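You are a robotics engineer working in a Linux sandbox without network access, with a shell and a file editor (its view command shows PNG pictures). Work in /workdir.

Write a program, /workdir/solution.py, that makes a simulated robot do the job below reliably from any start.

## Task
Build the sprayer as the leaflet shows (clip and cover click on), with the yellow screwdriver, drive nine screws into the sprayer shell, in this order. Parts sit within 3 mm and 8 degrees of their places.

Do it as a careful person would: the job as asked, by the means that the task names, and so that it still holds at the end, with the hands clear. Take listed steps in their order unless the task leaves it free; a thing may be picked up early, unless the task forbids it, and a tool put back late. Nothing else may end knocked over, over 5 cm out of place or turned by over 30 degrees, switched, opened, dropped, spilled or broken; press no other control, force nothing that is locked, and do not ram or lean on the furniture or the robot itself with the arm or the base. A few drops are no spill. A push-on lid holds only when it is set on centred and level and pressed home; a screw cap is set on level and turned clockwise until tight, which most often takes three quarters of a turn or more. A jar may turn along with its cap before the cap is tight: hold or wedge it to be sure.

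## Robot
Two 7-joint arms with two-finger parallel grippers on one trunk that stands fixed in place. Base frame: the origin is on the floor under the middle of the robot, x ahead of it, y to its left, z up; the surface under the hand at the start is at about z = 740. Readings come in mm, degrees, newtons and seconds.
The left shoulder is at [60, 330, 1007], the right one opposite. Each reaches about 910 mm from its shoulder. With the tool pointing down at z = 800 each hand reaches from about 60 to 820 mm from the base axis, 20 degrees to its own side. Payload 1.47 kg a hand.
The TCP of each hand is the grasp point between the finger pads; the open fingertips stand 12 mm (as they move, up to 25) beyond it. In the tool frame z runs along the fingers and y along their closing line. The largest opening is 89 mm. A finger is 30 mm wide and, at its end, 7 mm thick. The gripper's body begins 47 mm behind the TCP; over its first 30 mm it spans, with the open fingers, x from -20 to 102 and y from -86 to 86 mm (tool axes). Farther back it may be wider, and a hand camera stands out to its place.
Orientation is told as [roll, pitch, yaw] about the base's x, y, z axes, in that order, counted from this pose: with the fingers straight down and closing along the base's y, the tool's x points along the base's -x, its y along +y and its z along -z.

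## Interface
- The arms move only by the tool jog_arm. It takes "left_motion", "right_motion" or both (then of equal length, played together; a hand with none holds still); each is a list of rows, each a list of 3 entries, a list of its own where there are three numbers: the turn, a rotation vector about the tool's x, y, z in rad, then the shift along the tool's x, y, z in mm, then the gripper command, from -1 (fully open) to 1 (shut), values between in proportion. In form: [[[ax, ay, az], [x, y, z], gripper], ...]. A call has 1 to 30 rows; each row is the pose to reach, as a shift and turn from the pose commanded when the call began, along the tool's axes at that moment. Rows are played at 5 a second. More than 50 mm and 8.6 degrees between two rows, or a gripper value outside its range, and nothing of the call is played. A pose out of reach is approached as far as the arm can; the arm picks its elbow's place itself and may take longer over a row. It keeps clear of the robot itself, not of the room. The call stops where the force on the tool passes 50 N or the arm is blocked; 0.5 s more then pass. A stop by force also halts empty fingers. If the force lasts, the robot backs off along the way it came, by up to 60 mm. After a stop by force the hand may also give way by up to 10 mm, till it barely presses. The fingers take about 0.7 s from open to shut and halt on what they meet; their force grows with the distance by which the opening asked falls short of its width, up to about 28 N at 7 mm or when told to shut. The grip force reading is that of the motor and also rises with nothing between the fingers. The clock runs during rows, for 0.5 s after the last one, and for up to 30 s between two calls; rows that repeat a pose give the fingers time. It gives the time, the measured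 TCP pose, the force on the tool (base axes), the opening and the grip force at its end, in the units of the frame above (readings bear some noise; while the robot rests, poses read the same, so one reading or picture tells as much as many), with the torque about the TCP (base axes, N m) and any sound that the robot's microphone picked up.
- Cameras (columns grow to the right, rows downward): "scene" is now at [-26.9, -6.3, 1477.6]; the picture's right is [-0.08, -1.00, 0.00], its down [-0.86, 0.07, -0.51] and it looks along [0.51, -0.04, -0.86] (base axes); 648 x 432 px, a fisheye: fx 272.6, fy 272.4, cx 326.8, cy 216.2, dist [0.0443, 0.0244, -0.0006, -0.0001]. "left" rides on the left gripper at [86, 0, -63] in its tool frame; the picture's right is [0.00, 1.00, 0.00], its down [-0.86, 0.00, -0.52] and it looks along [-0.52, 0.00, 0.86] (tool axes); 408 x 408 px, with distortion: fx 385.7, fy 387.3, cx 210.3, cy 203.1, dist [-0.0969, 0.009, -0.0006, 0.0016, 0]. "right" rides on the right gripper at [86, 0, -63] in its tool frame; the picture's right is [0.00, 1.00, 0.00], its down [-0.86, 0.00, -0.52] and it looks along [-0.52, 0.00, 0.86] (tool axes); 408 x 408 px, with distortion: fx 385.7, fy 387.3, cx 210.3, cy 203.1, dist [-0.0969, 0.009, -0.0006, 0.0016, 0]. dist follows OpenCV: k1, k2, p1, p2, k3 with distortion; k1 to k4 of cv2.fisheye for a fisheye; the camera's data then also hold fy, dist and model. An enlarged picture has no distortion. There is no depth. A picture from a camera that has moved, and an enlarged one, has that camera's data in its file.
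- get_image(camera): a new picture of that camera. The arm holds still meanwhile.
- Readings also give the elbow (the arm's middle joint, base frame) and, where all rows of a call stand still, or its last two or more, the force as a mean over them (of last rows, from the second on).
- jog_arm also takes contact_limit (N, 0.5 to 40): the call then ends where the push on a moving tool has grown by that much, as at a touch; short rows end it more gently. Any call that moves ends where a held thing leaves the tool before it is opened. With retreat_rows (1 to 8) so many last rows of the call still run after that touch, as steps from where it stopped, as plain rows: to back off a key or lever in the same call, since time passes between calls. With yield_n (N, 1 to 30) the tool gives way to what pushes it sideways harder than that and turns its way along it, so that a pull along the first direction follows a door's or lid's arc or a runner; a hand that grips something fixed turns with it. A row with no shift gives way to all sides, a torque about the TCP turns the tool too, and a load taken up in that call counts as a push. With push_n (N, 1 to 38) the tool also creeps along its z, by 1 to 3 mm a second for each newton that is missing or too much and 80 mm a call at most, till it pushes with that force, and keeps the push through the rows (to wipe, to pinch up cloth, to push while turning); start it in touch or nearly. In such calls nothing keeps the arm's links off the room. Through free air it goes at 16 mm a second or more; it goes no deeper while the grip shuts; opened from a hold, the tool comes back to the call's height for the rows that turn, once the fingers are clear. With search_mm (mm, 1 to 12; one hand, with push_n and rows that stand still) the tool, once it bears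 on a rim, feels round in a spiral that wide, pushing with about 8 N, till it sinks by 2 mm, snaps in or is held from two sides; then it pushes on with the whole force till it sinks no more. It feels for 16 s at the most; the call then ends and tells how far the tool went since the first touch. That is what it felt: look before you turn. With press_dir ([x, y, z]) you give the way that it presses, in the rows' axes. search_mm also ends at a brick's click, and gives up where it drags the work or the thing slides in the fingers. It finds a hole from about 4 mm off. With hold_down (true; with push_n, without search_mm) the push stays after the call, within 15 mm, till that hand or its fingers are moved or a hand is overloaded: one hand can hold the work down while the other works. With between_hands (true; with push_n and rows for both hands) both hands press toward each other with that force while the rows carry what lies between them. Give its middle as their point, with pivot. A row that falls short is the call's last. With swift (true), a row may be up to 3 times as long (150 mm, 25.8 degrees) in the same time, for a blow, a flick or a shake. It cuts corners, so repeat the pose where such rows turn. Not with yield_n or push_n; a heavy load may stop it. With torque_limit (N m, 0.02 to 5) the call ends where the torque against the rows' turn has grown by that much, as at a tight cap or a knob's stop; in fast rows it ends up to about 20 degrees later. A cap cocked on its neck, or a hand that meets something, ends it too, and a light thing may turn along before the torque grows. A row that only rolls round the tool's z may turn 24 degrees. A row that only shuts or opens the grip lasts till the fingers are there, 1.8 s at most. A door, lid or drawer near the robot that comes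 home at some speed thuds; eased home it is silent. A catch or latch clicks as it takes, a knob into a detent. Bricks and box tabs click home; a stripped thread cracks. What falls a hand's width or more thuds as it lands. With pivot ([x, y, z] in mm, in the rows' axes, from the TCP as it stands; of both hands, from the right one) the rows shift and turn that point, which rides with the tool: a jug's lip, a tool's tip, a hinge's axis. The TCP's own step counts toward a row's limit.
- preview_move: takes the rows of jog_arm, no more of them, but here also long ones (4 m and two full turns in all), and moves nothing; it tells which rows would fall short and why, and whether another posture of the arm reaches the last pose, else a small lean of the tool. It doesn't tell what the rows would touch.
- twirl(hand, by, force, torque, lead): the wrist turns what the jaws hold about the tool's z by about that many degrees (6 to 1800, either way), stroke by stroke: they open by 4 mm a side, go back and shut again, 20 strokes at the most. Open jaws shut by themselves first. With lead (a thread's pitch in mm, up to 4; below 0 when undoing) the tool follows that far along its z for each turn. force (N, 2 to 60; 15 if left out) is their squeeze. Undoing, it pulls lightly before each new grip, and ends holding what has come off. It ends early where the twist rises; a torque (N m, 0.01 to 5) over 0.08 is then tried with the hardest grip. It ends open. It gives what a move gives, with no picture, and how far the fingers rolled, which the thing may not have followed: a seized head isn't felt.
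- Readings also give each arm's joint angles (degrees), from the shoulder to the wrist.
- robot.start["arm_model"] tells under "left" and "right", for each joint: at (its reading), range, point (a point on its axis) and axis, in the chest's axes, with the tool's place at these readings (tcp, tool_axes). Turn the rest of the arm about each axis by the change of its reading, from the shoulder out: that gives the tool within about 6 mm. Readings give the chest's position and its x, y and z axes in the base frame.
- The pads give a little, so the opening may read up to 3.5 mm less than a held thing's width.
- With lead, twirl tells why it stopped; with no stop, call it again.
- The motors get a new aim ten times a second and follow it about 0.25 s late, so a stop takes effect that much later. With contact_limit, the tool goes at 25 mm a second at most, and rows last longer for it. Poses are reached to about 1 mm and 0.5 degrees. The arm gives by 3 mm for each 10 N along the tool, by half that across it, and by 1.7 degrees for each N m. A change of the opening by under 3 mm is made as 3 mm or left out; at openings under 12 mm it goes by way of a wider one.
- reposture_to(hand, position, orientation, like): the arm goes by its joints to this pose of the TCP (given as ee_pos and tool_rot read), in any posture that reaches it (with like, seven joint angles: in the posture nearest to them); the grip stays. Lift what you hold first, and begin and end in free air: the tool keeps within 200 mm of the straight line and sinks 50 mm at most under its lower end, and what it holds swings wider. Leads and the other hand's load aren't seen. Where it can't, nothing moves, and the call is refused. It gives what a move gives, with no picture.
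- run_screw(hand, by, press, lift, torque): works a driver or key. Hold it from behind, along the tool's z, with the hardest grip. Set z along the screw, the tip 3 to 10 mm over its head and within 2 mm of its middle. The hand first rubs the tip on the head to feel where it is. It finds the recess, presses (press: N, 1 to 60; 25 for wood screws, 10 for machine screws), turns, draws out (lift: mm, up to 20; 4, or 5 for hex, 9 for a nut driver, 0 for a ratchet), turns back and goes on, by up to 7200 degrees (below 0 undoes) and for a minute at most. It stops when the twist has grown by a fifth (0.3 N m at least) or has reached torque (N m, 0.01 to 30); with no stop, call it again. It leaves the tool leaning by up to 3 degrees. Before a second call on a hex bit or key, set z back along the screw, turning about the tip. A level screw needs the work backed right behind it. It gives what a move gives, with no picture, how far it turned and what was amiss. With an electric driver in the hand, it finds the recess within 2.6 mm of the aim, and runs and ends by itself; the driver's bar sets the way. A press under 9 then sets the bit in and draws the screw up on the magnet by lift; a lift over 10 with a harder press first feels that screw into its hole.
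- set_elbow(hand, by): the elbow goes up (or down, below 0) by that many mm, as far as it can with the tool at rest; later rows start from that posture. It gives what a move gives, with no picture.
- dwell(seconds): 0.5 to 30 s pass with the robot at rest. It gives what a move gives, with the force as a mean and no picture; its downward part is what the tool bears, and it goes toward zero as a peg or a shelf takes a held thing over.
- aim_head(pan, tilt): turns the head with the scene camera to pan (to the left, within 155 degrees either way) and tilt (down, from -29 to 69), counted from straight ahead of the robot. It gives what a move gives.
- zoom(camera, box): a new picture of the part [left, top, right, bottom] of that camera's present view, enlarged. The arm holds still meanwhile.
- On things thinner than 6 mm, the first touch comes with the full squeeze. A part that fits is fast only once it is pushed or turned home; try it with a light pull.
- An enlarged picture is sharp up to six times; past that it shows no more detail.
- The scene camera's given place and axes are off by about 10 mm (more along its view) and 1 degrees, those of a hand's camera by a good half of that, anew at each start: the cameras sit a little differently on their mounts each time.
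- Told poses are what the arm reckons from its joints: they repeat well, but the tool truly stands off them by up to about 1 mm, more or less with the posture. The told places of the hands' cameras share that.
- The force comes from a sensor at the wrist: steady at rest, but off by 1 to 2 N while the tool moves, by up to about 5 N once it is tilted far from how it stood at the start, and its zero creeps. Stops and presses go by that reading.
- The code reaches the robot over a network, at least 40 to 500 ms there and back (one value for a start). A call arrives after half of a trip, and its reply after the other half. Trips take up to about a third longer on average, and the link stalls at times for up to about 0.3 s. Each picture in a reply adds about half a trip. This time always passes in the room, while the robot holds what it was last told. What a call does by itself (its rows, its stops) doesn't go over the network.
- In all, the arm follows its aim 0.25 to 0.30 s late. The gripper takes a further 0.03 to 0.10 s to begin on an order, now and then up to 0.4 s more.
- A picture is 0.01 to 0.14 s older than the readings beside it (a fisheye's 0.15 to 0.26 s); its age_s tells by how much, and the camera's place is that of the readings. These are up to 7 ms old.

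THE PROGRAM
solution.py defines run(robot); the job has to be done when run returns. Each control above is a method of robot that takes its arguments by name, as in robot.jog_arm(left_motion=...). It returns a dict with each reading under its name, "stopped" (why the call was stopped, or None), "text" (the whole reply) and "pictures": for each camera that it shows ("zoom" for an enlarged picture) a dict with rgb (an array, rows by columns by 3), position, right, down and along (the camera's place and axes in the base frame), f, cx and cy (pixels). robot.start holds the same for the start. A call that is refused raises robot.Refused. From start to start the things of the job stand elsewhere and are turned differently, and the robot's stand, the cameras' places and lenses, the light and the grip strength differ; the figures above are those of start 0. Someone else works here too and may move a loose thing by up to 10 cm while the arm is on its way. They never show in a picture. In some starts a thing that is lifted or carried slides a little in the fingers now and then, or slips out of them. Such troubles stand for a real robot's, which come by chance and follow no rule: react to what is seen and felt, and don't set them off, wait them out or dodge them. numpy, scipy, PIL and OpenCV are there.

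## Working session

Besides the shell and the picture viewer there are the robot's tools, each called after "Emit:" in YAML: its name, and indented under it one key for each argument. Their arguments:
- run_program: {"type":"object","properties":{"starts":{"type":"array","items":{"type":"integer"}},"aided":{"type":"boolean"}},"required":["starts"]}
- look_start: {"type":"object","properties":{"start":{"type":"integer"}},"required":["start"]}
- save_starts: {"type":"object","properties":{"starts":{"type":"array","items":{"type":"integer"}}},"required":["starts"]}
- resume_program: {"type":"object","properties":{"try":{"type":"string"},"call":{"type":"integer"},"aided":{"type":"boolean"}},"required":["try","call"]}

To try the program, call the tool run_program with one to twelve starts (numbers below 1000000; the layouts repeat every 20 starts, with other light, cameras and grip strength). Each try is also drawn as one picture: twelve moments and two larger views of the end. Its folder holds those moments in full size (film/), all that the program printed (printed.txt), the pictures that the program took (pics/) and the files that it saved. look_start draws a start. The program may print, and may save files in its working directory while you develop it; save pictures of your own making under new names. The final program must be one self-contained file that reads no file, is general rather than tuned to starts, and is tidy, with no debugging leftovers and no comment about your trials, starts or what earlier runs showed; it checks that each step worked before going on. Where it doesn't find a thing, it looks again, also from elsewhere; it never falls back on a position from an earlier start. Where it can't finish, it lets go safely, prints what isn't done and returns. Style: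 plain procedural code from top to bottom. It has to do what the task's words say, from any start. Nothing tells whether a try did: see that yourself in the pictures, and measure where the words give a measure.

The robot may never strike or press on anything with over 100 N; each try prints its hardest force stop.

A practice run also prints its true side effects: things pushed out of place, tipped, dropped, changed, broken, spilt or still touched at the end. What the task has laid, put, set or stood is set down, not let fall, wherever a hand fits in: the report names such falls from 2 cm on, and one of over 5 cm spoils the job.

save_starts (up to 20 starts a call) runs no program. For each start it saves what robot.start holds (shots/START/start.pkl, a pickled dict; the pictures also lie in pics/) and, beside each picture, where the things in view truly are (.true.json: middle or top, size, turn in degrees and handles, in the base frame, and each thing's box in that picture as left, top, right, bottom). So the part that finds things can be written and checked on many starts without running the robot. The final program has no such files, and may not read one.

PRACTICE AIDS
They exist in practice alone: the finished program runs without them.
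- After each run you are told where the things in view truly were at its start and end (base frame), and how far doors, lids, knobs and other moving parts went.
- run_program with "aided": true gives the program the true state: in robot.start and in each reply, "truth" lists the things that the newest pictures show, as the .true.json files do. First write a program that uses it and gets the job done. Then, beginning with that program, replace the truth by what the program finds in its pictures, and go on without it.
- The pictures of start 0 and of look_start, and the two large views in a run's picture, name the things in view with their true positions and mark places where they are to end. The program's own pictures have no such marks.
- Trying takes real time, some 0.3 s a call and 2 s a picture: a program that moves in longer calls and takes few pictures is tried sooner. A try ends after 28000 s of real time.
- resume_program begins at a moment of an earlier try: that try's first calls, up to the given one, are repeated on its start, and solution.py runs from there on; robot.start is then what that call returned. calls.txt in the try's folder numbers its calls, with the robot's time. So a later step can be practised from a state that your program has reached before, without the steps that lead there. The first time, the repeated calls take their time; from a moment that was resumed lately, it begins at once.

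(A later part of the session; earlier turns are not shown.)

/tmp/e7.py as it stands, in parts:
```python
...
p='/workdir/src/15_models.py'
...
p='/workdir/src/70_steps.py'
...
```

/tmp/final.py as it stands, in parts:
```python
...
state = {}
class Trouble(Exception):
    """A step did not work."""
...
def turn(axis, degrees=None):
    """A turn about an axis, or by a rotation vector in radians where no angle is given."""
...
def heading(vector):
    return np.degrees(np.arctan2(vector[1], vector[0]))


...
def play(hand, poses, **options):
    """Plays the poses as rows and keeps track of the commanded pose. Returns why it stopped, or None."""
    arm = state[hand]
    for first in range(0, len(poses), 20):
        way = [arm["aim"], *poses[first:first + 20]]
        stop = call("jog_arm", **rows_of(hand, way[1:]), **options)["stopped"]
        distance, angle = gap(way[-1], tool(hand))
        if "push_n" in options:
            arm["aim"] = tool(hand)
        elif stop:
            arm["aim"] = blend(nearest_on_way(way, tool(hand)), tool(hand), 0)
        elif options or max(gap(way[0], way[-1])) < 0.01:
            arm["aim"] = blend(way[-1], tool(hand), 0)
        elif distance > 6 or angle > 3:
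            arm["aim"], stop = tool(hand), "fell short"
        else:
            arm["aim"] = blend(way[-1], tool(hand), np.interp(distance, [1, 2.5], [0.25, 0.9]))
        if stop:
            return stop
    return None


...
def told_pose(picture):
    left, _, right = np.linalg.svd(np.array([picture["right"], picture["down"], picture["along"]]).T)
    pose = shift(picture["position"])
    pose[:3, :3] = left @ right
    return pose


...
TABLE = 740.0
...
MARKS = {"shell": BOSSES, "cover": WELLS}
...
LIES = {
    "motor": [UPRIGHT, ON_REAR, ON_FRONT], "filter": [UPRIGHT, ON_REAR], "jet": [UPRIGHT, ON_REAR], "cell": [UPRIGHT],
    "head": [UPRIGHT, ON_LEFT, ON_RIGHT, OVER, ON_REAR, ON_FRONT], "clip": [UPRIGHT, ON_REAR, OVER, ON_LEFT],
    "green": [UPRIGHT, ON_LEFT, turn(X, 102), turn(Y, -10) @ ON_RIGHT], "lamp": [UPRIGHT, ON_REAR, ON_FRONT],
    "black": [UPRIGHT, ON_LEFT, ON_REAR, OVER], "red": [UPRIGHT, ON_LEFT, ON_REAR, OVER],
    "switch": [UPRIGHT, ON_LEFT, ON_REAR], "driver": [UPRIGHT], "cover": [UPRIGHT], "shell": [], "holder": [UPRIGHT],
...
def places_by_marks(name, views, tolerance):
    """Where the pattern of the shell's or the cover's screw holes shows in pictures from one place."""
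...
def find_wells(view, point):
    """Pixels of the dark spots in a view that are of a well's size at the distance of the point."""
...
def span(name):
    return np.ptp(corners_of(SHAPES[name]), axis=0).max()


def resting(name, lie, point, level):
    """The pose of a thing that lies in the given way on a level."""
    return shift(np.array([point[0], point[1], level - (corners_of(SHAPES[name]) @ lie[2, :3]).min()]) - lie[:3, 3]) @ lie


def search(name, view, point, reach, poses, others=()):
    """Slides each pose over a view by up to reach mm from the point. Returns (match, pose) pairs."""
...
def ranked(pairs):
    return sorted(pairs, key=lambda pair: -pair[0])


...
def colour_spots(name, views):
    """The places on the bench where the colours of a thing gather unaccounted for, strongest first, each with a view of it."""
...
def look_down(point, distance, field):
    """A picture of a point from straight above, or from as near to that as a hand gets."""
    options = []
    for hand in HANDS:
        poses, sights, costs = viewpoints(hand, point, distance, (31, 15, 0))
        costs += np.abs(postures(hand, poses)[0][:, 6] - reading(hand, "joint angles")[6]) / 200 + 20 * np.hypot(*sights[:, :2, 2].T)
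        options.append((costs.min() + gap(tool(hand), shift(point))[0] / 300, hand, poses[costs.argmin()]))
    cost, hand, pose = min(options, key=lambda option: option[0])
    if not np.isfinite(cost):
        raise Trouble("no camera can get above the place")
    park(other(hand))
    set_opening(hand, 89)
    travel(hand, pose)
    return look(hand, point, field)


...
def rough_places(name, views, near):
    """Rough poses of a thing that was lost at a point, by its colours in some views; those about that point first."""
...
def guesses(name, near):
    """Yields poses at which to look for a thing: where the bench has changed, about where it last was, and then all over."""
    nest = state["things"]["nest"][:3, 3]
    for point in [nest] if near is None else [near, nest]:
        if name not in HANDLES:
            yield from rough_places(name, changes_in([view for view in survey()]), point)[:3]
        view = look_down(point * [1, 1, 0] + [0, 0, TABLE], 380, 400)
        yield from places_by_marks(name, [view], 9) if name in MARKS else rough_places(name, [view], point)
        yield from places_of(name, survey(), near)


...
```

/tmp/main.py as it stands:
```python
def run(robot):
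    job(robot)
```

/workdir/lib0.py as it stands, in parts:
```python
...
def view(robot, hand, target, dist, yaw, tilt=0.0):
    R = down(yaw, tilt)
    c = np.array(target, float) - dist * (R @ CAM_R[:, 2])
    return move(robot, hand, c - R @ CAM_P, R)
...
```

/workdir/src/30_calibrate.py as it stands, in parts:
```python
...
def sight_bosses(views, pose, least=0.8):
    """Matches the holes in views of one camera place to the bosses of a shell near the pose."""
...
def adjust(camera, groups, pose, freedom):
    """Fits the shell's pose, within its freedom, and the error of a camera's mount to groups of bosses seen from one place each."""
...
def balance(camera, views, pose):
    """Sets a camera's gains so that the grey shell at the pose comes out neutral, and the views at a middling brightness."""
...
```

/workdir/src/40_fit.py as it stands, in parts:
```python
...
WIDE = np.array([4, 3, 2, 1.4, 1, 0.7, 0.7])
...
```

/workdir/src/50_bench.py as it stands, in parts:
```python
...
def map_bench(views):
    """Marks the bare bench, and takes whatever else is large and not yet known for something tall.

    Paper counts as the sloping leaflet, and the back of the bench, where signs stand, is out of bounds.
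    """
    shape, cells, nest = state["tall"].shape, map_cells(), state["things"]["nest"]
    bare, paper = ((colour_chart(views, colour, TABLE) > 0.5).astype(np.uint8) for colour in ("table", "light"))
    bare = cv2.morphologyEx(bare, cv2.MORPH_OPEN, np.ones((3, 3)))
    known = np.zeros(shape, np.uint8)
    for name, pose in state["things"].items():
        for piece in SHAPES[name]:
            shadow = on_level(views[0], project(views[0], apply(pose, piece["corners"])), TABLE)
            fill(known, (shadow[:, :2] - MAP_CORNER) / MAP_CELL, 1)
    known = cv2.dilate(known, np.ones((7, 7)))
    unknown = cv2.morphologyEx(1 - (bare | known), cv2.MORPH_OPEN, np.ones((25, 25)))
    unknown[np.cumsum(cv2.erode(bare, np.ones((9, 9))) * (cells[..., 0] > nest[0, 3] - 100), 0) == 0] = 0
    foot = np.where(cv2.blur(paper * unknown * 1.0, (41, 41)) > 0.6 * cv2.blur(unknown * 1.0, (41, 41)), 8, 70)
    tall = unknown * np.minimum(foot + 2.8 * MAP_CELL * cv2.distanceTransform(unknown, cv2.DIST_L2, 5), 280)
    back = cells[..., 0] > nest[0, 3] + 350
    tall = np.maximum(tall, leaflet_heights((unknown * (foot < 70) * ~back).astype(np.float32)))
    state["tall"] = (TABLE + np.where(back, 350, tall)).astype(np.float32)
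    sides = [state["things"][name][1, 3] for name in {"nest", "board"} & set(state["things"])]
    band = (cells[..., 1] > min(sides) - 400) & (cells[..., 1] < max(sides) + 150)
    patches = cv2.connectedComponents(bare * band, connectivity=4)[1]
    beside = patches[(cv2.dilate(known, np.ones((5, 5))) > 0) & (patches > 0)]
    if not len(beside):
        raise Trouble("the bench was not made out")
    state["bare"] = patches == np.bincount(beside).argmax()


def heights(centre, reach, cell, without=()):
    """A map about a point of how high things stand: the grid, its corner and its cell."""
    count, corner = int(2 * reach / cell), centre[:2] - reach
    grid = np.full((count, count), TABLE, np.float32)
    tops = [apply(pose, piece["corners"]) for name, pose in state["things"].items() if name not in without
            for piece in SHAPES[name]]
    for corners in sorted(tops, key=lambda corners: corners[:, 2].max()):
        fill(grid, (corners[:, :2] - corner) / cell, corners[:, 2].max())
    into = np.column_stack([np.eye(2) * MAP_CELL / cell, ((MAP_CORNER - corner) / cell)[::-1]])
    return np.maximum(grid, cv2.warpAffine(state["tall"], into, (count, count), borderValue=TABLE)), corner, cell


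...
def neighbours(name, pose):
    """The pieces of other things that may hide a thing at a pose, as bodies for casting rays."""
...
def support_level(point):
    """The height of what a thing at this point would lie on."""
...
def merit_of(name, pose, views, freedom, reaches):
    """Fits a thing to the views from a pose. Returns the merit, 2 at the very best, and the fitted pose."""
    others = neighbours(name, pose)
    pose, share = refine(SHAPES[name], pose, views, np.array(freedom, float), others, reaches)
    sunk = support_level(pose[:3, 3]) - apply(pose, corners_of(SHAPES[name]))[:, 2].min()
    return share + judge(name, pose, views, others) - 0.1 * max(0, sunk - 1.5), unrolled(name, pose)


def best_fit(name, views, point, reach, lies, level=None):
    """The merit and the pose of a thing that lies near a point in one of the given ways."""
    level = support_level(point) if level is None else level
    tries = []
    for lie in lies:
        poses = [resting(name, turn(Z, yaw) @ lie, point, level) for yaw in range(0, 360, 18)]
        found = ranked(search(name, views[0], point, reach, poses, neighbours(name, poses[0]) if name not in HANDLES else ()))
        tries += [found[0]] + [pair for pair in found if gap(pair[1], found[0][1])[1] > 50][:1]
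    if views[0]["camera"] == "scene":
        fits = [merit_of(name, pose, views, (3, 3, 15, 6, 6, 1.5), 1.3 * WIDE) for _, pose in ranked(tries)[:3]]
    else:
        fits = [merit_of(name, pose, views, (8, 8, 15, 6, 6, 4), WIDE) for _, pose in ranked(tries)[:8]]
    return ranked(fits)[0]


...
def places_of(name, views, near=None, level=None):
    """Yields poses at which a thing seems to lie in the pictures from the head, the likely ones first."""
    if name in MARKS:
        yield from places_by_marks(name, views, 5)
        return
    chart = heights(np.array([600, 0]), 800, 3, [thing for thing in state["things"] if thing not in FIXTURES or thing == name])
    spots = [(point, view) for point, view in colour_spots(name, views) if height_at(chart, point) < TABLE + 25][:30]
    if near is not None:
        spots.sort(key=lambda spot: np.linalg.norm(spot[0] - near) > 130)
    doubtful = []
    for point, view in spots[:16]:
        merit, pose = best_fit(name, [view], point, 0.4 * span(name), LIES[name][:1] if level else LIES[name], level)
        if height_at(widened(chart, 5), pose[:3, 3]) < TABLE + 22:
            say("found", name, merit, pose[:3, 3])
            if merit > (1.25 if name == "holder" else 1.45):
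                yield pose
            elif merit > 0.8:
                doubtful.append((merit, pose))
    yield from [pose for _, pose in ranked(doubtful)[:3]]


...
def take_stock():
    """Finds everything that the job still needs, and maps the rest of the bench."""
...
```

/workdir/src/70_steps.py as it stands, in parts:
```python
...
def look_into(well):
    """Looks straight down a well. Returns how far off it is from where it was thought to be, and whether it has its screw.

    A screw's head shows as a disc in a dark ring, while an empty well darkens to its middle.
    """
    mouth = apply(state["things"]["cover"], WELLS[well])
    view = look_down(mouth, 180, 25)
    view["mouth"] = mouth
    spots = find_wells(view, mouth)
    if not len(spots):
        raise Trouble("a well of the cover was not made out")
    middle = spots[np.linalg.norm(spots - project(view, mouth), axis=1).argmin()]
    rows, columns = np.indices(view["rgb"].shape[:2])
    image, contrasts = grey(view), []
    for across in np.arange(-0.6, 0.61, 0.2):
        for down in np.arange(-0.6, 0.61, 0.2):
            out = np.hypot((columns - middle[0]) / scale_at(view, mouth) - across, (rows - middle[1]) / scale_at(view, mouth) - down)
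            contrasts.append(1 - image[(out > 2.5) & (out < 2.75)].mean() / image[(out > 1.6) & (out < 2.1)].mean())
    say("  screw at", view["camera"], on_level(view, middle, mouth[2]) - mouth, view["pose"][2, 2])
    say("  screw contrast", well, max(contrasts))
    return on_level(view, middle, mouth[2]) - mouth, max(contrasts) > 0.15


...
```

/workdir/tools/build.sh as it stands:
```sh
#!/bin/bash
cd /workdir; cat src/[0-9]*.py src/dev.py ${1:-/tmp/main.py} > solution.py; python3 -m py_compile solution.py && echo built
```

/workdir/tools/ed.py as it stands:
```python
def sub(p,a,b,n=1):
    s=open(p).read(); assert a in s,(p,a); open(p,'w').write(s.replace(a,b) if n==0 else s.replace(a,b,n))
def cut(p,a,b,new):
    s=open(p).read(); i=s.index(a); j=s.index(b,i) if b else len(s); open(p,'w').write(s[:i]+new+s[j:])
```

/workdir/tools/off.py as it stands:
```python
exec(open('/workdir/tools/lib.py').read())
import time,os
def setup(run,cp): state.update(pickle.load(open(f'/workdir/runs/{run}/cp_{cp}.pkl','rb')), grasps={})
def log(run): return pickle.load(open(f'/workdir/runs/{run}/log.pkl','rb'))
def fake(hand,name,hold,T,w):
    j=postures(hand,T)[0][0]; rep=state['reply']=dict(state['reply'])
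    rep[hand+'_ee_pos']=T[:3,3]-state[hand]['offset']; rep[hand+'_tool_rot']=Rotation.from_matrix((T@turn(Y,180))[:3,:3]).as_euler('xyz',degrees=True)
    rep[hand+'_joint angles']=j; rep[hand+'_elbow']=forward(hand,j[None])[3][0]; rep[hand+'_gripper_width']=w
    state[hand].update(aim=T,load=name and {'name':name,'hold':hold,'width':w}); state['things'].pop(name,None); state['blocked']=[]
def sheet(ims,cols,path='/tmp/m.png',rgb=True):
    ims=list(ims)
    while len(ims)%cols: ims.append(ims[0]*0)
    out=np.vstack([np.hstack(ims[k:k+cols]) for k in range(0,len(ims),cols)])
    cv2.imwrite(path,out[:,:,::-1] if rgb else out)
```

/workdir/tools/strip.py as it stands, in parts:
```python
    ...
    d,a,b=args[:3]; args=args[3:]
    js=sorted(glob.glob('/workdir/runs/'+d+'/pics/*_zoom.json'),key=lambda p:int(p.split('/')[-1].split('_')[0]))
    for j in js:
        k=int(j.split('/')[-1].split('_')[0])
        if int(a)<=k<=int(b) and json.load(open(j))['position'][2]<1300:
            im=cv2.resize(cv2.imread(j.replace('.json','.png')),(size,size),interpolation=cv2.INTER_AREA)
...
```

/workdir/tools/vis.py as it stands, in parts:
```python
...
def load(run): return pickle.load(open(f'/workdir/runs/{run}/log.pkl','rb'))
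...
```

```bash
cd /workdir; cat > /tmp/e.py <<'E'
exec(open('/workdir/tools/ed.py').read())
B,S='src/50_bench.py','src/70_steps.py'
sub(B,"(count, count), borderValue=TABLE)), corner, cell","(count, count), borderMode=cv2.BORDER_REPLICATE)), corner, cell")
sub(B,"back = cells[..., 0] > nest[0, 3] + 350","back = cells[..., 0] > min(nest[0, 3] + 350, cells[-3, 0, 0])")
sub(B,"best_fit(name, [view], point, 0.4 * span(name), LIES","best_fit(name, [view], point, max(18, 0.4 * span(name)), LIES")
sub(S,'''    """A picture of a point from straight above, or from as near to that as a hand gets."""''','''    """A picture of a point from straight above, or from as near to that as a hand gets; None where none gets there."""''')
sub(S,'''        raise Trouble("no camera can get above the place")''','''        return None''')
sub(S,'''        yield from places_by_marks(name, [view], 9) if name in MARKS else rough_places(name, [view], point)
''','''        if view:
            yield from places_by_marks(name, [view], 9) if name in MARKS else rough_places(name, [view], point)
''')
sub(S,'''    view["mouth"] = mouth
    spots = find_wells(view, mouth)
''','''    spots = find_wells(view, mouth) if view else []
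''')
E
python /tmp/e.py; grep -n 'look_down' src/*.py; cat tools/final.py | head -60
cat > /tmp/ev.py <<'E'
import os,sys
os.environ['OMP_NUM_THREADS']='1'; os.environ['OPENBLAS_NUM_THREADS']='1'
exec(open('/workdir/tools/off.py').read())
cv2.setNumThreads(1)
import re
lines=[]
def say(*a): lines.append(a)
runs=sorted(os.path.basename(os.path.dirname(p)) for p in glob.glob('/workdir/runs/*/cp_shell.pkl') if p.split('/')[-2][:3] in ('038','039','041','052'))
part=int(sys.argv[1]); gains=eval(sys.argv[2])
for run_ in runs[part::2]:
    for g in gains:
        setup(run_,'shell'); ref=dict(state['things']); V=state['first survey']
        W=[dict(v,rgb=np.clip(v['rgb']*float(g),0,255).astype(np.uint8)) for v in V]
        survey=lambda:W
        state['things']={'shell':ref['shell'],'nest':ref['nest']}; state['tall']=np.full((450,800),TABLE,np.float32); lines.clear(); t=time.time()
        try: take_stock()
        except Exception as e: print('EXC',e)
        out=[]
        for k in ('cover','driver','holder','cell','clip','switch','head'):
            ms=[round(float(a[2]),2) for a in lines if a[0]=='found' and a[1]==k]
            d=np.linalg.norm(state['things'][k][:3,3]-ref[k][:3,3]) if k in state['things'] and k in ref else 999
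            out.append('%s %s%s%s'%(k,max(ms) if ms else None,'(%d)'%len(ms) if len(ms)>1 else '',' OFF%d'%d if d>4 else ''))
        print(run_,g,'nest',round(ref['nest'][0,3]),' | '.join(out),'%.0fs'%(time.time()-t),flush=True)
E
(python /tmp/ev.py 0 "(1,)" > /tmp/ev0.txt 2>&1 & python /tmp/ev.py 1 "(1,)" > /tmp/ev1.txt 2>&1; wait); cat /tmp/ev0.txt /tmp/ev1.txt | sort
```

```text
src/70_steps.py:66:def look_down(point, distance, field):
src/70_steps.py:159:        view = look_down(point * [1, 1, 0] + [0, 0, TABLE], 380, 400)
src/70_steps.py:582:    view = look_down(mouth, 180, 25)
"""Strips the development aids from src and writes the final file."""
import ast, glob, re, sys, builtins
src = "".join(open(f).read() for f in sorted(glob.glob('/workdir/src/[0-9]*.py')))
drop = re.compile(r'^\s*(say\(|if [^:]*: say\(|checkpoint\(|COUNT\[|KEYS\.|extra = \{k|if extra and KEYS|if reply\["stopped"\] and "as much|keep\(\{|views\[0\]\["fit"\]|view\["fit"\]|view\["mouth"\]|if CHAOS)')
tree = ast.parse(src); lines = src.split("\n"); gone = set()
for node in ast.walk(tree):
    if isinstance(node, ast.stmt) and drop.match(lines[node.lineno - 1]) and node.col_offset == len(lines[node.lineno - 1]) - len(lines[node.lineno - 1].lstrip()):
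        gone |= set(range(node.lineno - 1, node.end_lineno))
src = "\n".join(l for i, l in enumerate(lines) if i not in gone)
while True:
    calls = [n for n in ast.walk(ast.parse(src)) if isinstance(n, ast.Call) and getattr(n.func, 'id', '') == 'keep']
    if not calls: break
    src = src.replace(ast.get_source_segment(src, calls[0]), ast.get_source_segment(src, calls[0].args[0]), 1)
for a, b in [("[view for view in look_at_bosses(hand, pose)]", "look_at_bosses(hand, pose)"),
             ("for attempt, offset in enumerate(aims(hand, over_well(well, yaw, 15), 2)):", "for offset in aims(hand, over_well(well, yaw, 15), 2):"),
             ("    stop = move(hand, goal, step=step, contact_limit=limit)\n", "    move(hand, goal, step=step, contact_limit=limit)\n"),
             ("    except Trouble as trouble:\n        if state[hand][\"load\"] and holds_on", "    except Trouble:\n        if state[hand][\"load\"] and holds_on")]:
    assert a in src, a
    src = src.replace(a, b)
src = src.rstrip() + "\n"
tree = ast.parse(src)
top = {}
for n in tree.body:
    if isinstance(n, (ast.FunctionDef, ast.ClassDef)): top[n.name] = n
    elif isinstance(n, (ast.Import, ast.ImportFrom)): top.update({(a.asname or a.name): n for a in n.names})
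    elif isinstance(n, ast.Assign): top.update({x.id: n for t in n.targets for x in ast.walk(t) if isinstance(x, ast.Name) and isinstance(x.ctx, ast.Store)})
used = {x.id for x in ast.walk(tree) if isinstance(x, ast.Name) and isinstance(x.ctx, ast.Load)}
print("unused globals:", [k for k in top if k not in used and k != 'run'])
for f in [n for n in tree.body if isinstance(n, ast.FunctionDef)]:
    stores = {x.id for x in ast.walk(f) if isinstance(x, ast.Name) and isinstance(x.ctx, ast.Store)} | {a.arg for x in ast.walk(f) if isinstance(x, ast.arguments) for a in x.args + [v for v in (x.vararg, x.kwarg) if v]}
    stores |= {x.name for x in ast.walk(f) if isinstance(x, (ast.ExceptHandler, ast.FunctionDef)) and x.name and x is not f}
    loads = {x.id for x in ast.walk(f) if isinstance(x, ast.Name) and isinstance(x.ctx, ast.Load)}
    if stores - loads - {'_'}: print("unused in", f.name, stores - loads - {'_'})
    if loads - stores - set(top) - set(dir(builtins)): print("UNDEFINED in", f.name, loads - stores - set(top) - set(dir(builtins)))
    if stores & set(top): print("shadows in", f.name, stores & set(top))
print("long lines:", [i + 1 for i, l in enumerate(src.split("\n")) if len(l) > 140], "lines:", src.count("\n"))
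open(sys.argv[1] if len(sys.argv) > 1 else '/workdir/solution.py', 'w').write(src)
                                                      ~~~~~^^^^^^^^^^^^^^^^
                                                      ~~~~~^^^^^^^^^^^^^^^^
    setup(run_,'shell'); ref=dict(state['things']); V=state['first survey']
    setup(run_,'shell'); ref=dict(state['things']); V=state['first survey']
  File "/tmp/ev.py", line 12, in <module>
  File "/tmp/ev.py", line 12, in <module>
KeyError: 'first survey'
KeyError: 'first survey'
Traceback (most recent call last):
Traceback (most recent call last):
```

```bash
cd /workdir; cat > /tmp/ev.py <<'E'
import os,sys
os.environ['OMP_NUM_THREADS']='1'; os.environ['OPENBLAS_NUM_THREADS']='1'
exec(open('/workdir/tools/off.py').read())
cv2.setNumThreads(1)
lines=[]
def say(*a): lines.append(a)
num=lambda r:int(r.split('start')[1])
REF={}
for p in sorted(glob.glob('/workdir/runs/*/cp_shell.pkl')):
    r=p.split('/')[-2]
    if r[:3] in ('036','037','038','039','041'): REF[num(r)%20]=pickle.load(open(p,'rb'))['things']
runs=sorted(os.path.basename(p) for p in glob.glob('/workdir/runs/0*') if os.path.basename(p)[:3] in sys.argv[3].split(','))
part=int(sys.argv[1]); gains=eval(sys.argv[2])
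def mk(j,g=1):
    m=json.load(open(j)); rgb=cv2.imread(j.replace('.json','.png'))[:,:,::-1]
    told=told_pose(m)
    return dict(camera='scene',rgb=np.clip(rgb*state['scene']['gains']*g,0,255).astype(np.uint8),told=told,pose=told@state['scene']['error'],f=m['f'],middle=np.array([m['cx'],m['cy']]),hands={})
for run_ in runs[part::2]:
    js=sorted(glob.glob('/workdir/runs/'+run_+'/pics/*_zoom.json'),key=lambda p:int(p.split('/')[-1].split('_')[0]))
    sc=[j for j in js[:120] if json.load(open(j))['position'][2]>1300]
    if len(sc)<21 or not os.path.exists(sc[0].replace('.json','.png')): print(run_,'no pics'); continue
    ref=REF[num(run_)%20]
    for g in gains:
        setup('041_start88','shell'); state['scene'].update(error=np.eye(4),gains=np.ones(3))
        rough=places_by_marks('shell',[mk(j) for j in sc[:10]],2.5)
        v=[mk(sc[10])]; b=sight_bosses(v,rough[0],0.65) if rough else []; balance('scene',v,rough[0] if rough else ref['shell'])
        if b: adjust('scene',[b],ref['shell'],[0.001]*3+[0.5]*3)
        W=[mk(j,g) for j in sc[11:21]]
        survey=lambda:W
        state['things']={'shell':ref['shell']}; state['tall']=np.full((450,800),TABLE,np.float32); lines.clear(); t=time.time()
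        try: take_stock()
        except Exception as e: print('EXC',e)
        out=[]
        for k in ('nest','cover','driver','holder','cell','clip','switch','head'):
            ms=[round(float(a[2]),2) for a in lines if a[0]=='found' and a[1]==k]
            d=np.linalg.norm(state['things'][k][:3,3]-ref[k][:3,3]) if k in state['things'] and k in ref else 999
            out.append('%s %s%s%s'%(k[:3],max(ms) if ms else '','(%d)'%len(ms) if len(ms)>1 else '',' OFF%d'%d if d>4 else ''))
        print(run_,g,'g%.2f'%state['scene']['gains'].mean(),len(b),round(ref['nest'][0,3]),'|'.join(out),'%.0fs'%(time.time()-t),flush=True)
E
(python /tmp/ev.py 0 "(1,)" 042,043,044,052 > /tmp/ev0.txt 2>&1 & python /tmp/ev.py 1 "(1,)" 042,043,044,052 > /tmp/ev1.txt 2>&1; wait); cat /tmp/ev0.txt /tmp/ev1.txt | sort
```

```text
042_start100 1 g0.92 9 553 nes |cov 6.94|dri 1.56|hol 1.43|cel 1.76|cli 1.85|swi 1.79|hea 1.77 12s
042_start101 1 g1.01 9 504 nes |cov 6.87|dri 1.59(2)|hol 1.38|cel 1.78|cli 1.72|swi 1.85|hea 1.51 12s
042_start102 1 g0.84 9 503 nes |cov 6.96|dri 1.62(2)|hol 1.36|cel 1.77|cli 1.9|swi 1.67|hea 1.92 11s
042_start103 1 g1.00 9 553 nes |cov 6.0|dri 1.81|hol 1.43|cel 1.74|cli 1.83|swi 1.7|hea 1.68 11s
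042_start104 1 g1.15 9 503 nes |cov 6.0|dri 1.34(4) OFF999|hol 1.42|cel 1.78|cli 1.83|swi 1.75|hea 1.84 12s
042_start105 1 g0.94 9 504 nes |cov 6.96|dri 1.7|hol 1.41|cel 1.75|cli 1.84|swi 1.68|hea 1.8 12s
042_start106 1 g0.89 9 553 nes |cov 8.86|dri 1.81|hol 1.48|cel 1.74|cli 1.71|swi 1.85|hea 1.84 11s
042_start107 1 g0.91 9 553 nes |cov 8.88|dri 1.53|hol 1.41|cel 1.76|cli 1.82|swi 1.78|hea 1.82 11s
042_start108 1 g0.96 10 653 nes |cov 6.91|dri 1.69|hol 1.36|cel 1.73|cli 1.72|swi 1.85|hea 1.91 11s
043_start109 1 g1.00 9 502 nes |cov 8.97|dri 1.56|hol 1.27|cel 1.78|cli 1.79|swi 1.67|hea 1.82 11s
043_start110 1 g0.94 9 553 nes |cov 8.91|dri 1.63|hol 1.47|cel 1.78|cli 1.82|swi 1.79|hea 1.9 11s
043_start111 1 g0.97 9 503 nes |cov 8.94|dri 1.63(2)|hol 1.43|cel 1.83|cli 1.85|swi 1.82|hea 1.94 12s
043_start112 1 g1.03 9 503 nes |cov 6.91|dri 1.53|hol 1.47|cel 1.77|cli 1.77|swi 1.84|hea 1.61 11s
043_start113 1 g0.91 9 453 nes |cov 8.89|dri 1.62|hol 1.34|cel 1.79(2)|cli 1.84|swi 1.71|hea 1.84 11s
043_start114 1 g1.04 9 603 nes |cov 6.87|dri 1.59|hol 1.42|cel 1.73|cli 1.85|swi 1.71|hea 1.8 12s
043_start115 1 g0.90 9 453 nes |cov 6.0|dri 1.34(5)|hol 1.37|cel 1.82(2)|cli 1.79|swi 1.73|hea 1.91 13s
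043_start116 1 g1.01 9 503 nes |cov 7.18|dri 1.78|hol 1.48|cel 1.77|cli 1.11|swi 1.82|hea 1.91 13s
043_start117 1 g0.76 9 453 nes |cov 8.97|dri 1.61(2)|hol 1.41|cel 1.8(2)|cli 1.84|swi 1.7|hea 1.8 13s
044_start118 1 g1.10 9 603 nes |cov 6.88|dri 1.59|hol 1.41|cel 1.73|cli 1.84|swi 1.86|hea 1.78 12s
044_start119 1 g0.87 9 603 nes |cov 8.94|dri 1.47|hol 1.44|cel 1.75|cli 1.8|swi 1.77|hea 1.86 12s
044_start121 1 g0.89 9 504 nes |cov 6.9|dri 1.63(2)|hol 1.43|cel 1.75|cli 1.7|swi 1.79|hea 1.59 13s
044_start130 1 g0.98 9 553 nes |cov 8.9|dri 1.66|hol 1.45|cel 1.79|cli 1.85|swi 1.81|hea 1.9 12s
044_start134 1 g1.05 9 603 nes |cov 6.88|dri 1.71|hol 1.35|cel 1.73|cli 1.81|swi 1.6|hea 1.69 12s
044_start143 1 g0.99 9 553 nes |cov 6.0|dri 1.79|hol 1.42|cel 1.73|cli 1.84|swi 1.69|hea 1.71 12s
044_start152 1 g1.01 9 503 nes |cov 6.87|dri 1.53|hol 1.49|cel 1.79|cli 1.75|swi 1.87|hea 1.62 13s
044_start161 1 g1.07 9 504 nes |cov 6.91|dri 1.59(2)|hol 1.4|cel 1.74|cli 1.7|swi 1.81|hea 1.62 13s
044_start168 1 g0.64 10 653 nes |cov 6.96|dri 1.69|hol 1.37|cel 1.43(2)|cli 1.34|swi 1.8|hea 1.88 12s
052_start168 1 g0.64 10 653 nes |cov 6.95|dri 1.7|hol 1.36|cel 1.46|cli 1.24|swi 1.83|hea 1.89 12s
052_start234 1 g1.39 9 603 nes |cov 6.86|dri 1.58|hol 1.44|cel 1.75|cli 1.82|swi 1.57|hea 1.83 13s
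052_start242 1 g0.83 9 503 nes |cov 6.91|dri 1.71(2)|hol 1.34|cel 1.69|cli 1.87|swi 1.66|hea 1.06(13) OFF27 37s
052_start246 1 g1.01 9 553 nes |cov 8.87|dri 1.8|hol 1.48|cel 1.76|cli 1.71|swi 1.88|hea 1.84 12s
052_start248 1 g0.91 9 653 nes |cov 6.78|dri 1.71|hol 1.39|cel 1.73|cli 1.62|swi 1.81|hea 1.77(2) 14s
052_start285 1 g0.94 9 504 nes |cov 6.94|dri 1.71|hol 1.41|cel 1.75|cli 1.83|swi 1.76|hea 1.82 12s
052_start305 1 g0.79 9 504 nes |cov 6.94|dri 1.69|hol 1.45|cel 1.77|cli 1.84|swi 1.7|hea 1.77 11s
052_start318 1 g0.90 9 603 nes |cov 6.9|dri 1.62|hol 1.4|cel 1.73|cli 1.85|swi 1.85|hea 1.78 12s
052_start55 1 g1.66 9 453 nes |cov 6.89|dri 1.25(5)|hol 1.38|cel 1.82(2)|cli 1.82|swi 1.79|hea 1.92 13s
```

```bash
cd /workdir; cat > /tmp/a.py <<'E'
exec(open('/workdir/tools/off.py').read())
setup('052_start242','shell')
V=state['first survey']
state['things'].pop('head')
for p,v in colour_spots('head',V)[:3]:
    print(p,[i for i,w in enumerate(V) if w is v])
p,v=colour_spots('head',V)[2]
level=support_level(p); print(level)
for reach in (11,18):
  for lie in LIES['head']:
    poses = [resting('head', turn(Z, yaw) @ lie, p, level) for yaw in range(0, 360, 18)]
    found = ranked(search('head', v, p, reach, poses, neighbours('head', poses[0])))
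    print(reach,[(round(m,2),q[:3,3].round().tolist(),round(heading(q[:3,0]))) for m,q in found[:3]])
  print(best_fit('head',[v],p,reach,LIES['head']))
E
python /tmp/a.py
```

```text
[574.48 -33.97 752.  ] [7]
[627.89 327.71 752.  ] [8]
[470.19 287.22 752.  ] [3]
746.1168511930765
11 [(np.float32(0.77), [479.0, 283.0, 759.0], -54), (np.float32(0.75), [479.0, 285.0, 759.0], -36), (np.float32(0.67), [453.0, 272.0, 759.0], -144)]
11 [(np.float32(0.84), [453.0, 272.0, 759.0], -144), (np.float32(0.76), [454.0, 272.0, 759.0], -126), (np.float32(0.7), [478.0, 282.0, 759.0], -54)]
11 [(np.float32(0.83), [453.0, 272.0, 759.0], -144), (np.float32(0.77), [454.0, 271.0, 759.0], -126), (np.float32(0.64), [453.0, 276.0, 759.0], -162)]
11 [(np.float32(0.84), [453.0, 272.0, 759.0], -144), (np.float32(0.76), [453.0, 272.0, 759.0], -126), (np.float32(0.7), [478.0, 282.0, 759.0], -54)]
11 [(np.float32(0.27), [478.0, 297.0, 760.0], -54), (np.float32(0.27), [478.0, 297.0, 760.0], -36), (np.float32(0.26), [478.0, 297.0, 760.0], 126)]
11 [(np.float32(0.63), [466.0, 281.0, 760.0], 36), (np.float32(0.63), [466.0, 281.0, 760.0], -54), (np.float32(0.62), [466.0, 282.0, 760.0], 126)]
(np.float64(1.0704568680070463), array([[ -0.75,   0.  ,   0.67, 454.49],
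       [ -0.67,  -0.03,  -0.74, 272.01],
       [  0.02,  -1.  ,   0.03, 759.19],
       [  0.  ,   0.  ,   0.  ,   1.  ]]))
18 [(np.float32(0.78), [479.0, 283.0, 759.0], -54), (np.float32(0.76), [479.0, 285.0, 759.0], -36), (np.float32(0.67), [474.0, 289.0, 759.0], 126)]
18 [(np.float32(0.84), [453.0, 272.0, 759.0], -144), (np.float32(0.76), [454.0, 272.0, 759.0], -126), (np.float32(0.7), [478.0, 282.0, 759.0], -54)]
18 [(np.float32(0.83), [453.0, 272.0, 759.0], -144), (np.float32(0.77), [454.0, 271.0, 759.0], -126), (np.float32(0.65), [450.0, 276.0, 759.0], -162)]
18 [(np.float32(0.84), [453.0, 272.0, 759.0], -144), (np.float32(0.76), [453.0, 272.0, 759.0], -126), (np.float32(0.7), [478.0, 282.0, 759.0], -54)]
18 [(np.float32(0.41), [486.0, 295.0, 760.0], -54), (np.float32(0.4), [486.0, 295.0, 760.0], 126), (np.float32(0.4), [486.0, 295.0, 760.0], -144)]
18 [(np.float32(0.63), [466.0, 281.0, 760.0], 36), (np.float32(0.63), [466.0, 281.0, 760.0], -54), (np.float32(0.63), [466.0, 282.0, 760.0], 126)]
(np.float64(1.0704568680070463), array([[ -0.75,   0.  ,   0.67, 454.49],
       [ -0.67,  -0.03,  -0.74, 272.01],
       [  0.02,  -1.  ,   0.03, 759.19],
       [  0.  ,   0.  ,   0.  ,   1.  ]]))
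```

```bash
cd /workdir; cat > /tmp/e.py <<'E'
exec(open('/workdir/tools/ed.py').read())
B='src/50_bench.py'
sub(B,'''    if views[0]["camera"] == "scene":
        fits = [merit_of(name, pose, views, (3, 3, 15, 6, 6, 1.5), 1.3 * WIDE) for _, pose in ranked(tries)[:3]]
    else:
        fits = [merit_of(name, pose, views, (8, 8, 15, 6, 6, 4), WIDE) for _, pose in ranked(tries)[:8]]
    return ranked(fits)[0]
''','''    freedom, reaches = ((3, 3, 15, 6, 6, 1.5), 1.3 * WIDE) if views[0]["camera"] == "scene" else ((8, 8, 15, 6, 6, 4), WIDE)
    return ranked([merit_of(name, pose, views, freedom, reaches) for _, pose in ranked(tries)[:8]])[0]
''')
E
python /tmp/e.py; sed -i "s/' OFF%d'%d if d>4 else ''/(' OFF%d %s'%(d,state['things'][k][:3,3].round() if k in state['things'] else None)) if d>4 else ''/" /tmp/ev.py
(python /tmp/ev.py 0 "(1,)" 042,043,044,052 > /tmp/ev0.txt 2>&1 & python /tmp/ev.py 1 "(1,)" 042,043,044,052 > /tmp/ev1.txt 2>&1; wait); cat /tmp/ev0.txt /tmp/ev1.txt | sort | grep -E "OFF|EXC|\(|242|168|116"; grep -h "driver" runs/03[89]_start44/out.txt | head -8 | cut -c1-150
```

```text
042_start101 1 g1.01 9 504 nes |cov 6.87|dri 1.59(2)|hol 1.38|cel 1.78|cli 1.72|swi 1.85|hea 1.51 11s
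042_start102 1 g0.84 9 503 nes |cov 6.96|dri 1.62(2)|hol 1.36|cel 1.77|cli 1.9|swi 1.67|hea 1.92 12s
042_start104 1 g1.15 9 503 nes |cov 6.0|dri 1.34(4) OFF999 [ 372. -209.  758.]|hol 1.42|cel 1.78|cli 1.83|swi 1.75|hea 1.84 13s
043_start111 1 g0.97 9 503 nes |cov 8.94|dri 1.63(2)|hol 1.43|cel 1.83|cli 1.85|swi 1.82|hea 1.94 12s
043_start113 1 g0.91 9 453 nes |cov 8.89|dri 1.62|hol 1.34|cel 1.79(2)|cli 1.84|swi 1.71|hea 1.84 13s
043_start115 1 g0.90 9 453 nes |cov 6.0|dri 1.34(5)|hol 1.37|cel 1.82(2)|cli 1.79|swi 1.73|hea 1.91 13s
043_start116 1 g1.01 9 503 nes |cov 7.18|dri 1.78|hol 1.48|cel 1.77|cli 1.64|swi 1.82|hea 1.91 12s
043_start117 1 g0.76 9 453 nes |cov 8.97|dri 1.61(2)|hol 1.41|cel 1.8(2)|cli 1.84|swi 1.7|hea 1.8 11s
044_start121 1 g0.89 9 504 nes |cov 6.9|dri 1.63(2)|hol 1.43|cel 1.75|cli 1.7|swi 1.79|hea 1.59 12s
044_start161 1 g1.07 9 504 nes |cov 6.91|dri 1.59(2)|hol 1.4|cel 1.74|cli 1.7|swi 1.81|hea 1.62 13s
044_start168 1 g0.64 10 653 nes |cov 6.96|dri 1.69|hol 1.37|cel 1.43(2)|cli 1.34|swi 1.8|hea 1.88 13s
052_start168 1 g0.64 10 653 nes |cov 6.95|dri 1.7|hol 1.36|cel 1.46|cli 1.24|swi 1.83|hea 1.89 13s
052_start242 1 g0.83 9 503 nes |cov 6.91|dri 1.71(2)|hol 1.34|cel 1.69|cli 1.87|swi 1.66|hea 1.77(2) 15s
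052_start248 1 g0.91 9 653 nes |cov 6.78|dri 1.71|hol 1.39|cel 1.73|cli 1.62|swi 1.81|hea 1.77(2) 14s
052_start55 1 g1.66 9 453 nes |cov 6.89|dri 1.25(5)|hol 1.38|cel 1.82(2)|cli 1.82|swi 1.79|hea 1.92 13s
found driver 0.78 [373.01, -205.32, 757.33]
found driver -0.16 [552.68, 185.42, 756.91]
found driver -0.34 [784.6, 362.6, 757.04]
found driver 0.72 [373.27, -208.26, 756.97]
  spots driver [[375.71, -210.15, 745.0]] near [502.86, -199.05, 771.65]
inspect driver left 1.49 [369.21, -207.29, 763.19] [-8.94, -3.83, -0.0] moved [19.52, 9.72] ground [0.0, 0.0] 
inspect driver left 1.49 [369.51, -207.27, 763.17] [-8.72, -4.03, -0.0] moved [0.3, 0.3] ground [0.0, 0.0] 
 plan driver left 0.75 80 [-24.96, 0.0, 10.63] [0.42, 0.0, -0.91] [369.51, -207.27, 763.17]
```

```bash
cd /workdir; tools/build.sh /tmp/main.py; (python /tmp/ev.py 0 "(0.8,1.25)" 042,043,052 > /tmp/ev0.txt 2>&1 & python /tmp/ev.py 1 "(0.8,1.25)" 042,043,052 > /tmp/ev1.txt 2>&1; wait); cat /tmp/ev0.txt /tmp/ev1.txt | wc -l; cat /tmp/ev0.txt /tmp/ev1.txt | sort | grep -E "OFF|EXC"
```

```text
built
54
042_start104 0.8 g1.15 9 503 nes |cov 6.0|dri 1.25(4) OFF999 [ 372. -209.  758.]|hol 1.41|cel 1.78|cli 1.83|swi 1.75|hea 1.85 12s
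042_start104 1.25 g1.15 9 503 nes |cov 6.0|dri 1.36(4) OFF999 [ 372. -209.  758.]|hol 1.43|cel 1.76|cli 1.7|swi 1.74|hea 1.73 11s
052_start248 0.8 g0.91 9 653 nes |cov 7.81|dri 1.7|hol 1.22(16) OFF4 [ 749. -338.  774.]|cel 1.73|cli 1.62|swi 1.81|hea 1.78(4) 22s
```

Emit:
run_program:
  starts: [168,242]

```text
start 168: the program ran to its end; ended at 1940 s after 1018 calls; force stops 0; side effects: none; picture: runs/053_start168/film.png
truly, at the start (base frame, mm): pump motor middle [660.0, 238.0, 760.0], turned -89.0 degrees; pump head middle [487.0, -29.0, 753.0], turned 141.0 degrees; green circuit board middle [687.0, 105.0, 763.0], turned -78.0 degrees; line filter middle [595.0, 224.0, 758.0], turned -89.0 degrees; brass jet middle [610.0, 155.0, 755.0], turned 103.0 degrees; blue lamp board middle [625.0, 87.0, 761.0], turned -78.0 degrees; red contact middle [558.0, 169.0, 762.0], turned -78.0 degrees; black contact middle [509.0, 158.0, 762.0], turned -78.0 degrees; sprayer cell middle [520.0, 218.0, 757.0], turned -78.0 degrees; teal micro switch middle [523.0, -125.0, 750.0], turned 107.0 degrees; orange motor clip middle [743.0, 68.0, 749.0], turned -37.0 degrees; sprayer cover middle [607.0, -462.0, 753.0], turned 21.0 degrees; yellow screwdriver middle [495.0, -233.0, 757.0], turned 31.0 degrees; sprayer shell middle [653.0, -150.0, 771.0], turned -90.0 degrees; grey parts board middle [599.0, 155.0, 749.0], turned -78.0 degrees
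truly, at the end (base frame, mm): pump motor middle [713.0, -73.0, 778.0], turned -61.0 degrees; pump head middle [713.0, -108.0, 778.0], turned -90.0 degrees; green circuit board middle [710.0, -147.0, 777.0], turned -90.0 degrees; line filter middle [712.0, -188.0, 778.0], turned -61.0 degrees; brass jet middle [713.0, -233.0, 778.0], turned 30.0 degrees; blue lamp board middle [713.0, -240.0, 781.0], turned -90.0 degrees; red contact middle [659.0, -74.0, 777.0], turned -90.0 degrees; black contact middle [587.0, -75.0, 777.0], turned -88.0 degrees; sprayer cell middle [624.0, -75.0, 780.0], turned -90.0 degrees; orange motor clip middle [713.0, -73.0, 784.0], turned -90.0 degrees; sprayer cover middle [653.0, -149.0, 791.0], turned -90.0 degrees; yellow screwdriver middle [496.0, -232.0, 757.0], turned 31.0 degrees; sprayer shell middle [653.0, -149.0, 771.0], turned -90.0 degrees

start 242: the program ran to its end; ended at 1404 s after 909 calls; force stops 0; side effects: none; picture: runs/053_start242/film.png
truly, at the start (base frame, mm): pump motor middle [619.0, 350.0, 760.0], turned -111.0 degrees; pump head middle [478.0, 285.0, 759.0], turned -44.0 degrees; green circuit board middle [579.0, 220.0, 763.0], turned -106.0 degrees; line filter middle [555.0, 369.0, 758.0], turned -111.0 degrees; brass jet middle [535.0, 301.0, 755.0], turned 74.0 degrees; blue lamp board middle [516.0, 234.0, 761.0], turned -106.0 degrees; red contact middle [496.0, 338.0, 762.0], turned -106.0 degrees; black contact middle [448.0, 352.0, 762.0], turned -106.0 degrees; sprayer cell middle [487.0, 399.0, 757.0], turned -106.0 degrees; orange motor clip middle [686.0, 46.0, 746.0], turned -121.0 degrees; sprayer cover middle [462.0, -274.0, 753.0], turned -131.0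 degrees; yellow screwdriver middle [727.0, -186.0, 757.0], turned 41.0 degrees; sprayer shell middle [503.0, 0.0, 771.0], turned -90.0 degrees; grey parts board middle [526.0, 307.0, 749.0], turned -106.0 degrees
truly, at the end (base frame, mm): pump motor middle [563.0, 77.0, 778.0], turned -73.0 degrees; pump head middle [562.0, 42.0, 778.0], turned -90.0 degrees; green circuit board middle [560.0, 3.0, 777.0], turned -90.0 degrees; line filter middle [563.0, -38.0, 778.0], turned -73.0 degrees; brass jet middle [563.0, -83.0, 778.0], turned 10.0 degrees; blue lamp board middle [563.0, -90.0, 781.0], turned -90.0 degrees; red contact middle [509.0, 76.0, 777.0], turned -90.0 degrees; black contact middle [438.0, 75.0, 777.0], turned -90.0 degrees; sprayer cell middle [474.0, 75.0, 780.0], turned 90.0 degrees; orange motor clip middle [563.0, 77.0, 784.0], turned -90.0 degrees; sprayer cover middle [503.0, 1.0, 791.0], turned -90.0 degrees; yellow screwdriver middle [729.0, -186.0, 757.0], turned 41.0 degrees; sprayer shell middle [503.0, 0.0, 771.0], turned -90.0 degrees; grey parts board middle [526.0, 307.0, 749.0], turned -106.0 degrees
```

```bash
cd /workdir; python tools/summ.py 053 | cut -c1-220; cat runs/053_*/printed.txt
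```

```text
## 053_start168
   head | watch cost 16.53 1
   clip | plan clip right False 8.97 31.6 0.0 hold
   clip | watch cost 12.17 1
   clip | watch cost 9.13 3
   filter | watch cost 13.26 1
   lamp | watch cost inf 0
   red | placed red 1 0.46 [0.0, -0.17, 0.46]
   cover | seated lamp right 0.95 [0.3, -0.24, 0.59] [-0.34, 0.69, -0.0]
   screws | level False
   screws | watch cost 11.47 1
   screws | watch cost 12.07 1
   screws | watch cost inf 0
   screws | watch cost inf 0
   screws | well 0 1 depth 2.89
   screws | watch cost inf 0
   screws | watch cost 7.07 3
   screws | watch cost inf 0
   screws | watch cost inf 0
   screws | watch cost 7.08 3
   screws | level False
   screws | level False
   screws | watch cost inf 0
   screws | level False
   screws | DONE ['screws'] 1940.0 295.22
   screws min 0.48
## 053_start242
   clip | plan clip left False 7.09 31.6 0.0 hold 
   clip | inspect clip left 1.18 [327.09, -52.04, 748.82] [-120.01, 0.01, 0.44] moved [0.69, 0.5] ground [0.42
   lamp | seated lamp left 0.82 [0.17, -0.22, 0.4] [0.32, 0.22, -0.05]
   cell | TROUBLE the left hand was stopped on its way: stopped in row 8 (left hand): the held thing left the tool; the commanded pose is now the measured one 602.6
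   cell | let go: the cell has slipped out of the fingers
   cell | spots cell scene [[426.33, 148.14, 748.0]] near [477.08, 169.56, 809.81]
   cover | placed cover 1 14.33 [-0.44, -0.35, 14.42]
   cover | placed cover 2 6.13 [0.5, 0.73, 6.22]
   cover | placed cover 3 17.73 [0.0, -1.36, 17.81]
   cover | placed cover 4 17.33 [1.68, -1.78, 17.47]
   cover | placed cover 5 17.03 [-0.58, -0.67, 17.22]
   cover | placed cover 6 4.83 [0.36, 0.08, 4.83]
   cover | placed cover 7 17.43 [-0.33, -1.34, 17.53]
   cover | placed cover 8 1.7 [0.21, 0.04, 1.7]
   screws | TROUBLE the right hand was stopped on its way: stopped in row 2 (right hand): the held thing left the tool; the commanded pose is now the measured one 1062.7
   screws | let go: the driver has slipped out of the fingers
   screws | spots driver left [[713.93, -169.47, 748.0]] near [696.37, -156.77, 824.2]
   screws | watch cost 6.08 1
   screws | DONE ['screws'] 1404.0 249.24
   screws min 0.51
```

```bash
cd /workdir; awk '/===== cover/,/===== screws/' runs/053_start242/out.txt | grep -v "reposture\|   ->" | sed -n '28,120p' | cut -c1-200; grep -h "placed cover" runs/0{38,39,41,52,53}_*/out.txt | awk '{print $3}' | sort -n | uniq -c
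```

```text
 seated switch left 1.3 [0.08, 0.21, -0.04] [0.22, 0.05, 0.06]
 refit shell 2 [-0.36, 0.08, 0.0] 0.05 [503.59, 0.33, 771.66]
inspect cover right 2 [461.3, -273.91, 753.91] [-131.11, 0.14, 0.07] moved [0.68, 0.31] ground [0.41, 0.15] 
 plan cover left True 0.58 15 0.0 hold [-9.5, -21.59, 14.7] [0.0, 0.09, -1.0] tool z [0.07, -0.06, -1.0] goal [503.59, 0.32, 791.16] [-0.0, 0.0, 1.0]
  hover 2.0 [0.61, -0.3, -0.0] 0.0
    home [1.0, -0.42, -0.71] 0.13
   lower 5 False off [-0.8, -0.48, -0.29] F [-0.2, -1.1, 1.1]
  width 15.2 15 27.7 [-1.1, -0.4, 1.2]
   anchor right 1.32 [0.29, -0.26, 0.69]
   anchor right 1.46 [0.06, 1.14, 0.07]
   watch cost 0.82 2
   fits [0.72, 0.24, 0.24, 0.72, 0.24, 0.24, 0.24, 0.24, 0.24, 0.6, 0.6, 0.6]
   fits [0.72, 0.72, 0.72, 0.72, 0.72, 0.72, 0.72, 0.72, 0.72, 0.6, 0.6, 0.6]
   watch cover 0.72 slid 0.84 [-0.67, -0.4, -0.36] [0.06, -0.18, 0.02]  [502.89, 0.49, 830.44] [502.2, 0.89, 830.74]
    home [-0.44, 0.76, 0.37] 0.25
   lower 3.5 True off [-0.56, -0.56, 16.93] F [-0.5, -1.3, 0.3]
   placed cover 0 13.93 [-0.49, -0.7, 14.12]
   anchor right 1.42 [1.11, -0.26, 0.07]
   anchor right 1.14 [0.32, 1.09, -0.16]
   watch cost 0.85 2
   fits [0.48, 0.48, 0.48, 0.48, 0.48, 0.48, 0.48, 0.48, 0.48, 0.48, 0.6, 0.6]
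   fits [0.6, 0.6, 0.6, 0.6, 0.6, 0.48, 0.48, 0.6, 0.6, 0.6, 0.6, 0.6]
   watch cover 0.6 slid 1.65 [-0.38, -0.04, -0.94] [-1.27, 0.56, -0.03]  [503.41, 0.52, 831.72] [502.95, 0.56, 832.63]
    home [0.26, -0.04, -0.63] 0.16
   lower 3.5 True off [-0.46, -0.26, 17.33] F [-0.5, -1.3, 0.1]
   placed cover 1 14.33 [-0.44, -0.35, 14.42]
    home [-0.24, -0.24, -0.03] 0.16
   lower 3.5 True off [0.44, -0.16, 9.13] F [0.4, -1.9, 0.8]
   placed cover 2 6.13 [0.5, 0.73, 6.22]
    home [-0.14, 0.26, 0.07] 0.2
   lower 3.5 True off [0.04, -0.26, 20.73] F [-0.5, -1.3, -0.1]
   placed cover 3 17.73 [0.0, -1.36, 17.81]
    home [0.04, 0.21, -0.83] 0.29
   lower 3.5 True off [0.86, -1.21, 20.33] F [-0.3, -1.3, 1.3]
   placed cover 4 17.33 [1.68, -1.78, 17.47]
    home [-0.22, 0.31, -0.33] 0.16
   lower 3.5 True off [0.12, -1.01, 20.03] F [-0.5, -1.6, 0.7]
   placed cover 5 17.03 [-0.58, -0.67, 17.22]
    home [-0.56, -0.19, -0.13] 0.21
   lower 3.5 True off [-0.44, -0.41, 7.83] F [-0.2, -1.2, 0.2]
   placed cover 6 4.83 [0.36, 0.08, 4.83]
    home [-0.42, 0.31, -0.33] 0.22
   lower 3.5 True off [0.42, -0.81, 20.43] F [-0.3, -1.2, 0.2]
   placed cover 7 17.43 [-0.33, -1.34, 17.53]
   anchor right 1.42 [0.29, -0.0, 0.69]
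   anchor right 1.39 [0.44, 0.38, 0.69]
   watch cost 0.79 2
   fits [0.72, 0.72, 0.72, 0.72, 0.72, 0.72, 0.72, 0.72, 0.72, 0.6, 0.6, 0.6]
   fits [0.72, 0.6, 0.6, 0.6, 0.6, 0.72, 0.72, 0.72, 0.6, 0.6, 0.6, 0.6]
   watch cover 0.72 slid 1.63 [-0.44, 0.02, 0.73] [-0.97, -0.79, -0.02]  [503.42, 0.97, 831.07] [503.05, 0.95, 830.31]
    home [-0.22, 0.33, 0.7] 0.12
   lower 3.5 True off [0.22, 0.07, 4.7] F [-0.7, -1.6, 0.7]
   placed cover 8 1.7 [0.21, 0.04, 1.7]
 seated cover left 2 [-0.45, 0.82, 1.44] [0.02, -0.0, 0.01]
    home [-0.41, -0.64, 0.36] 0.22
   lower 4 True off [0.91, 0.24, 6.54] F [0.0, -1.3, 0.9]
      > stopped in row 20 (left hand): the force on the tool changed by as much as was asked; the commanded pose now lies on the row's line, as far along as t HEARD snap
   lower 30 True off [0.71, 0.14, 20.24] F [-1.3, -0.5, 2.1]
 seated cover right 2.0 [-0.19, 0.27, 0.45] [-0.28, 0.06, -0.06]
CHECKPOINT screws 704 1000.7
===== screws 1000.7 128.3
     39 0
     11 1
      2 2
      1 3
      1 4
      1 5
      1 6
      1 7
      1 8
```

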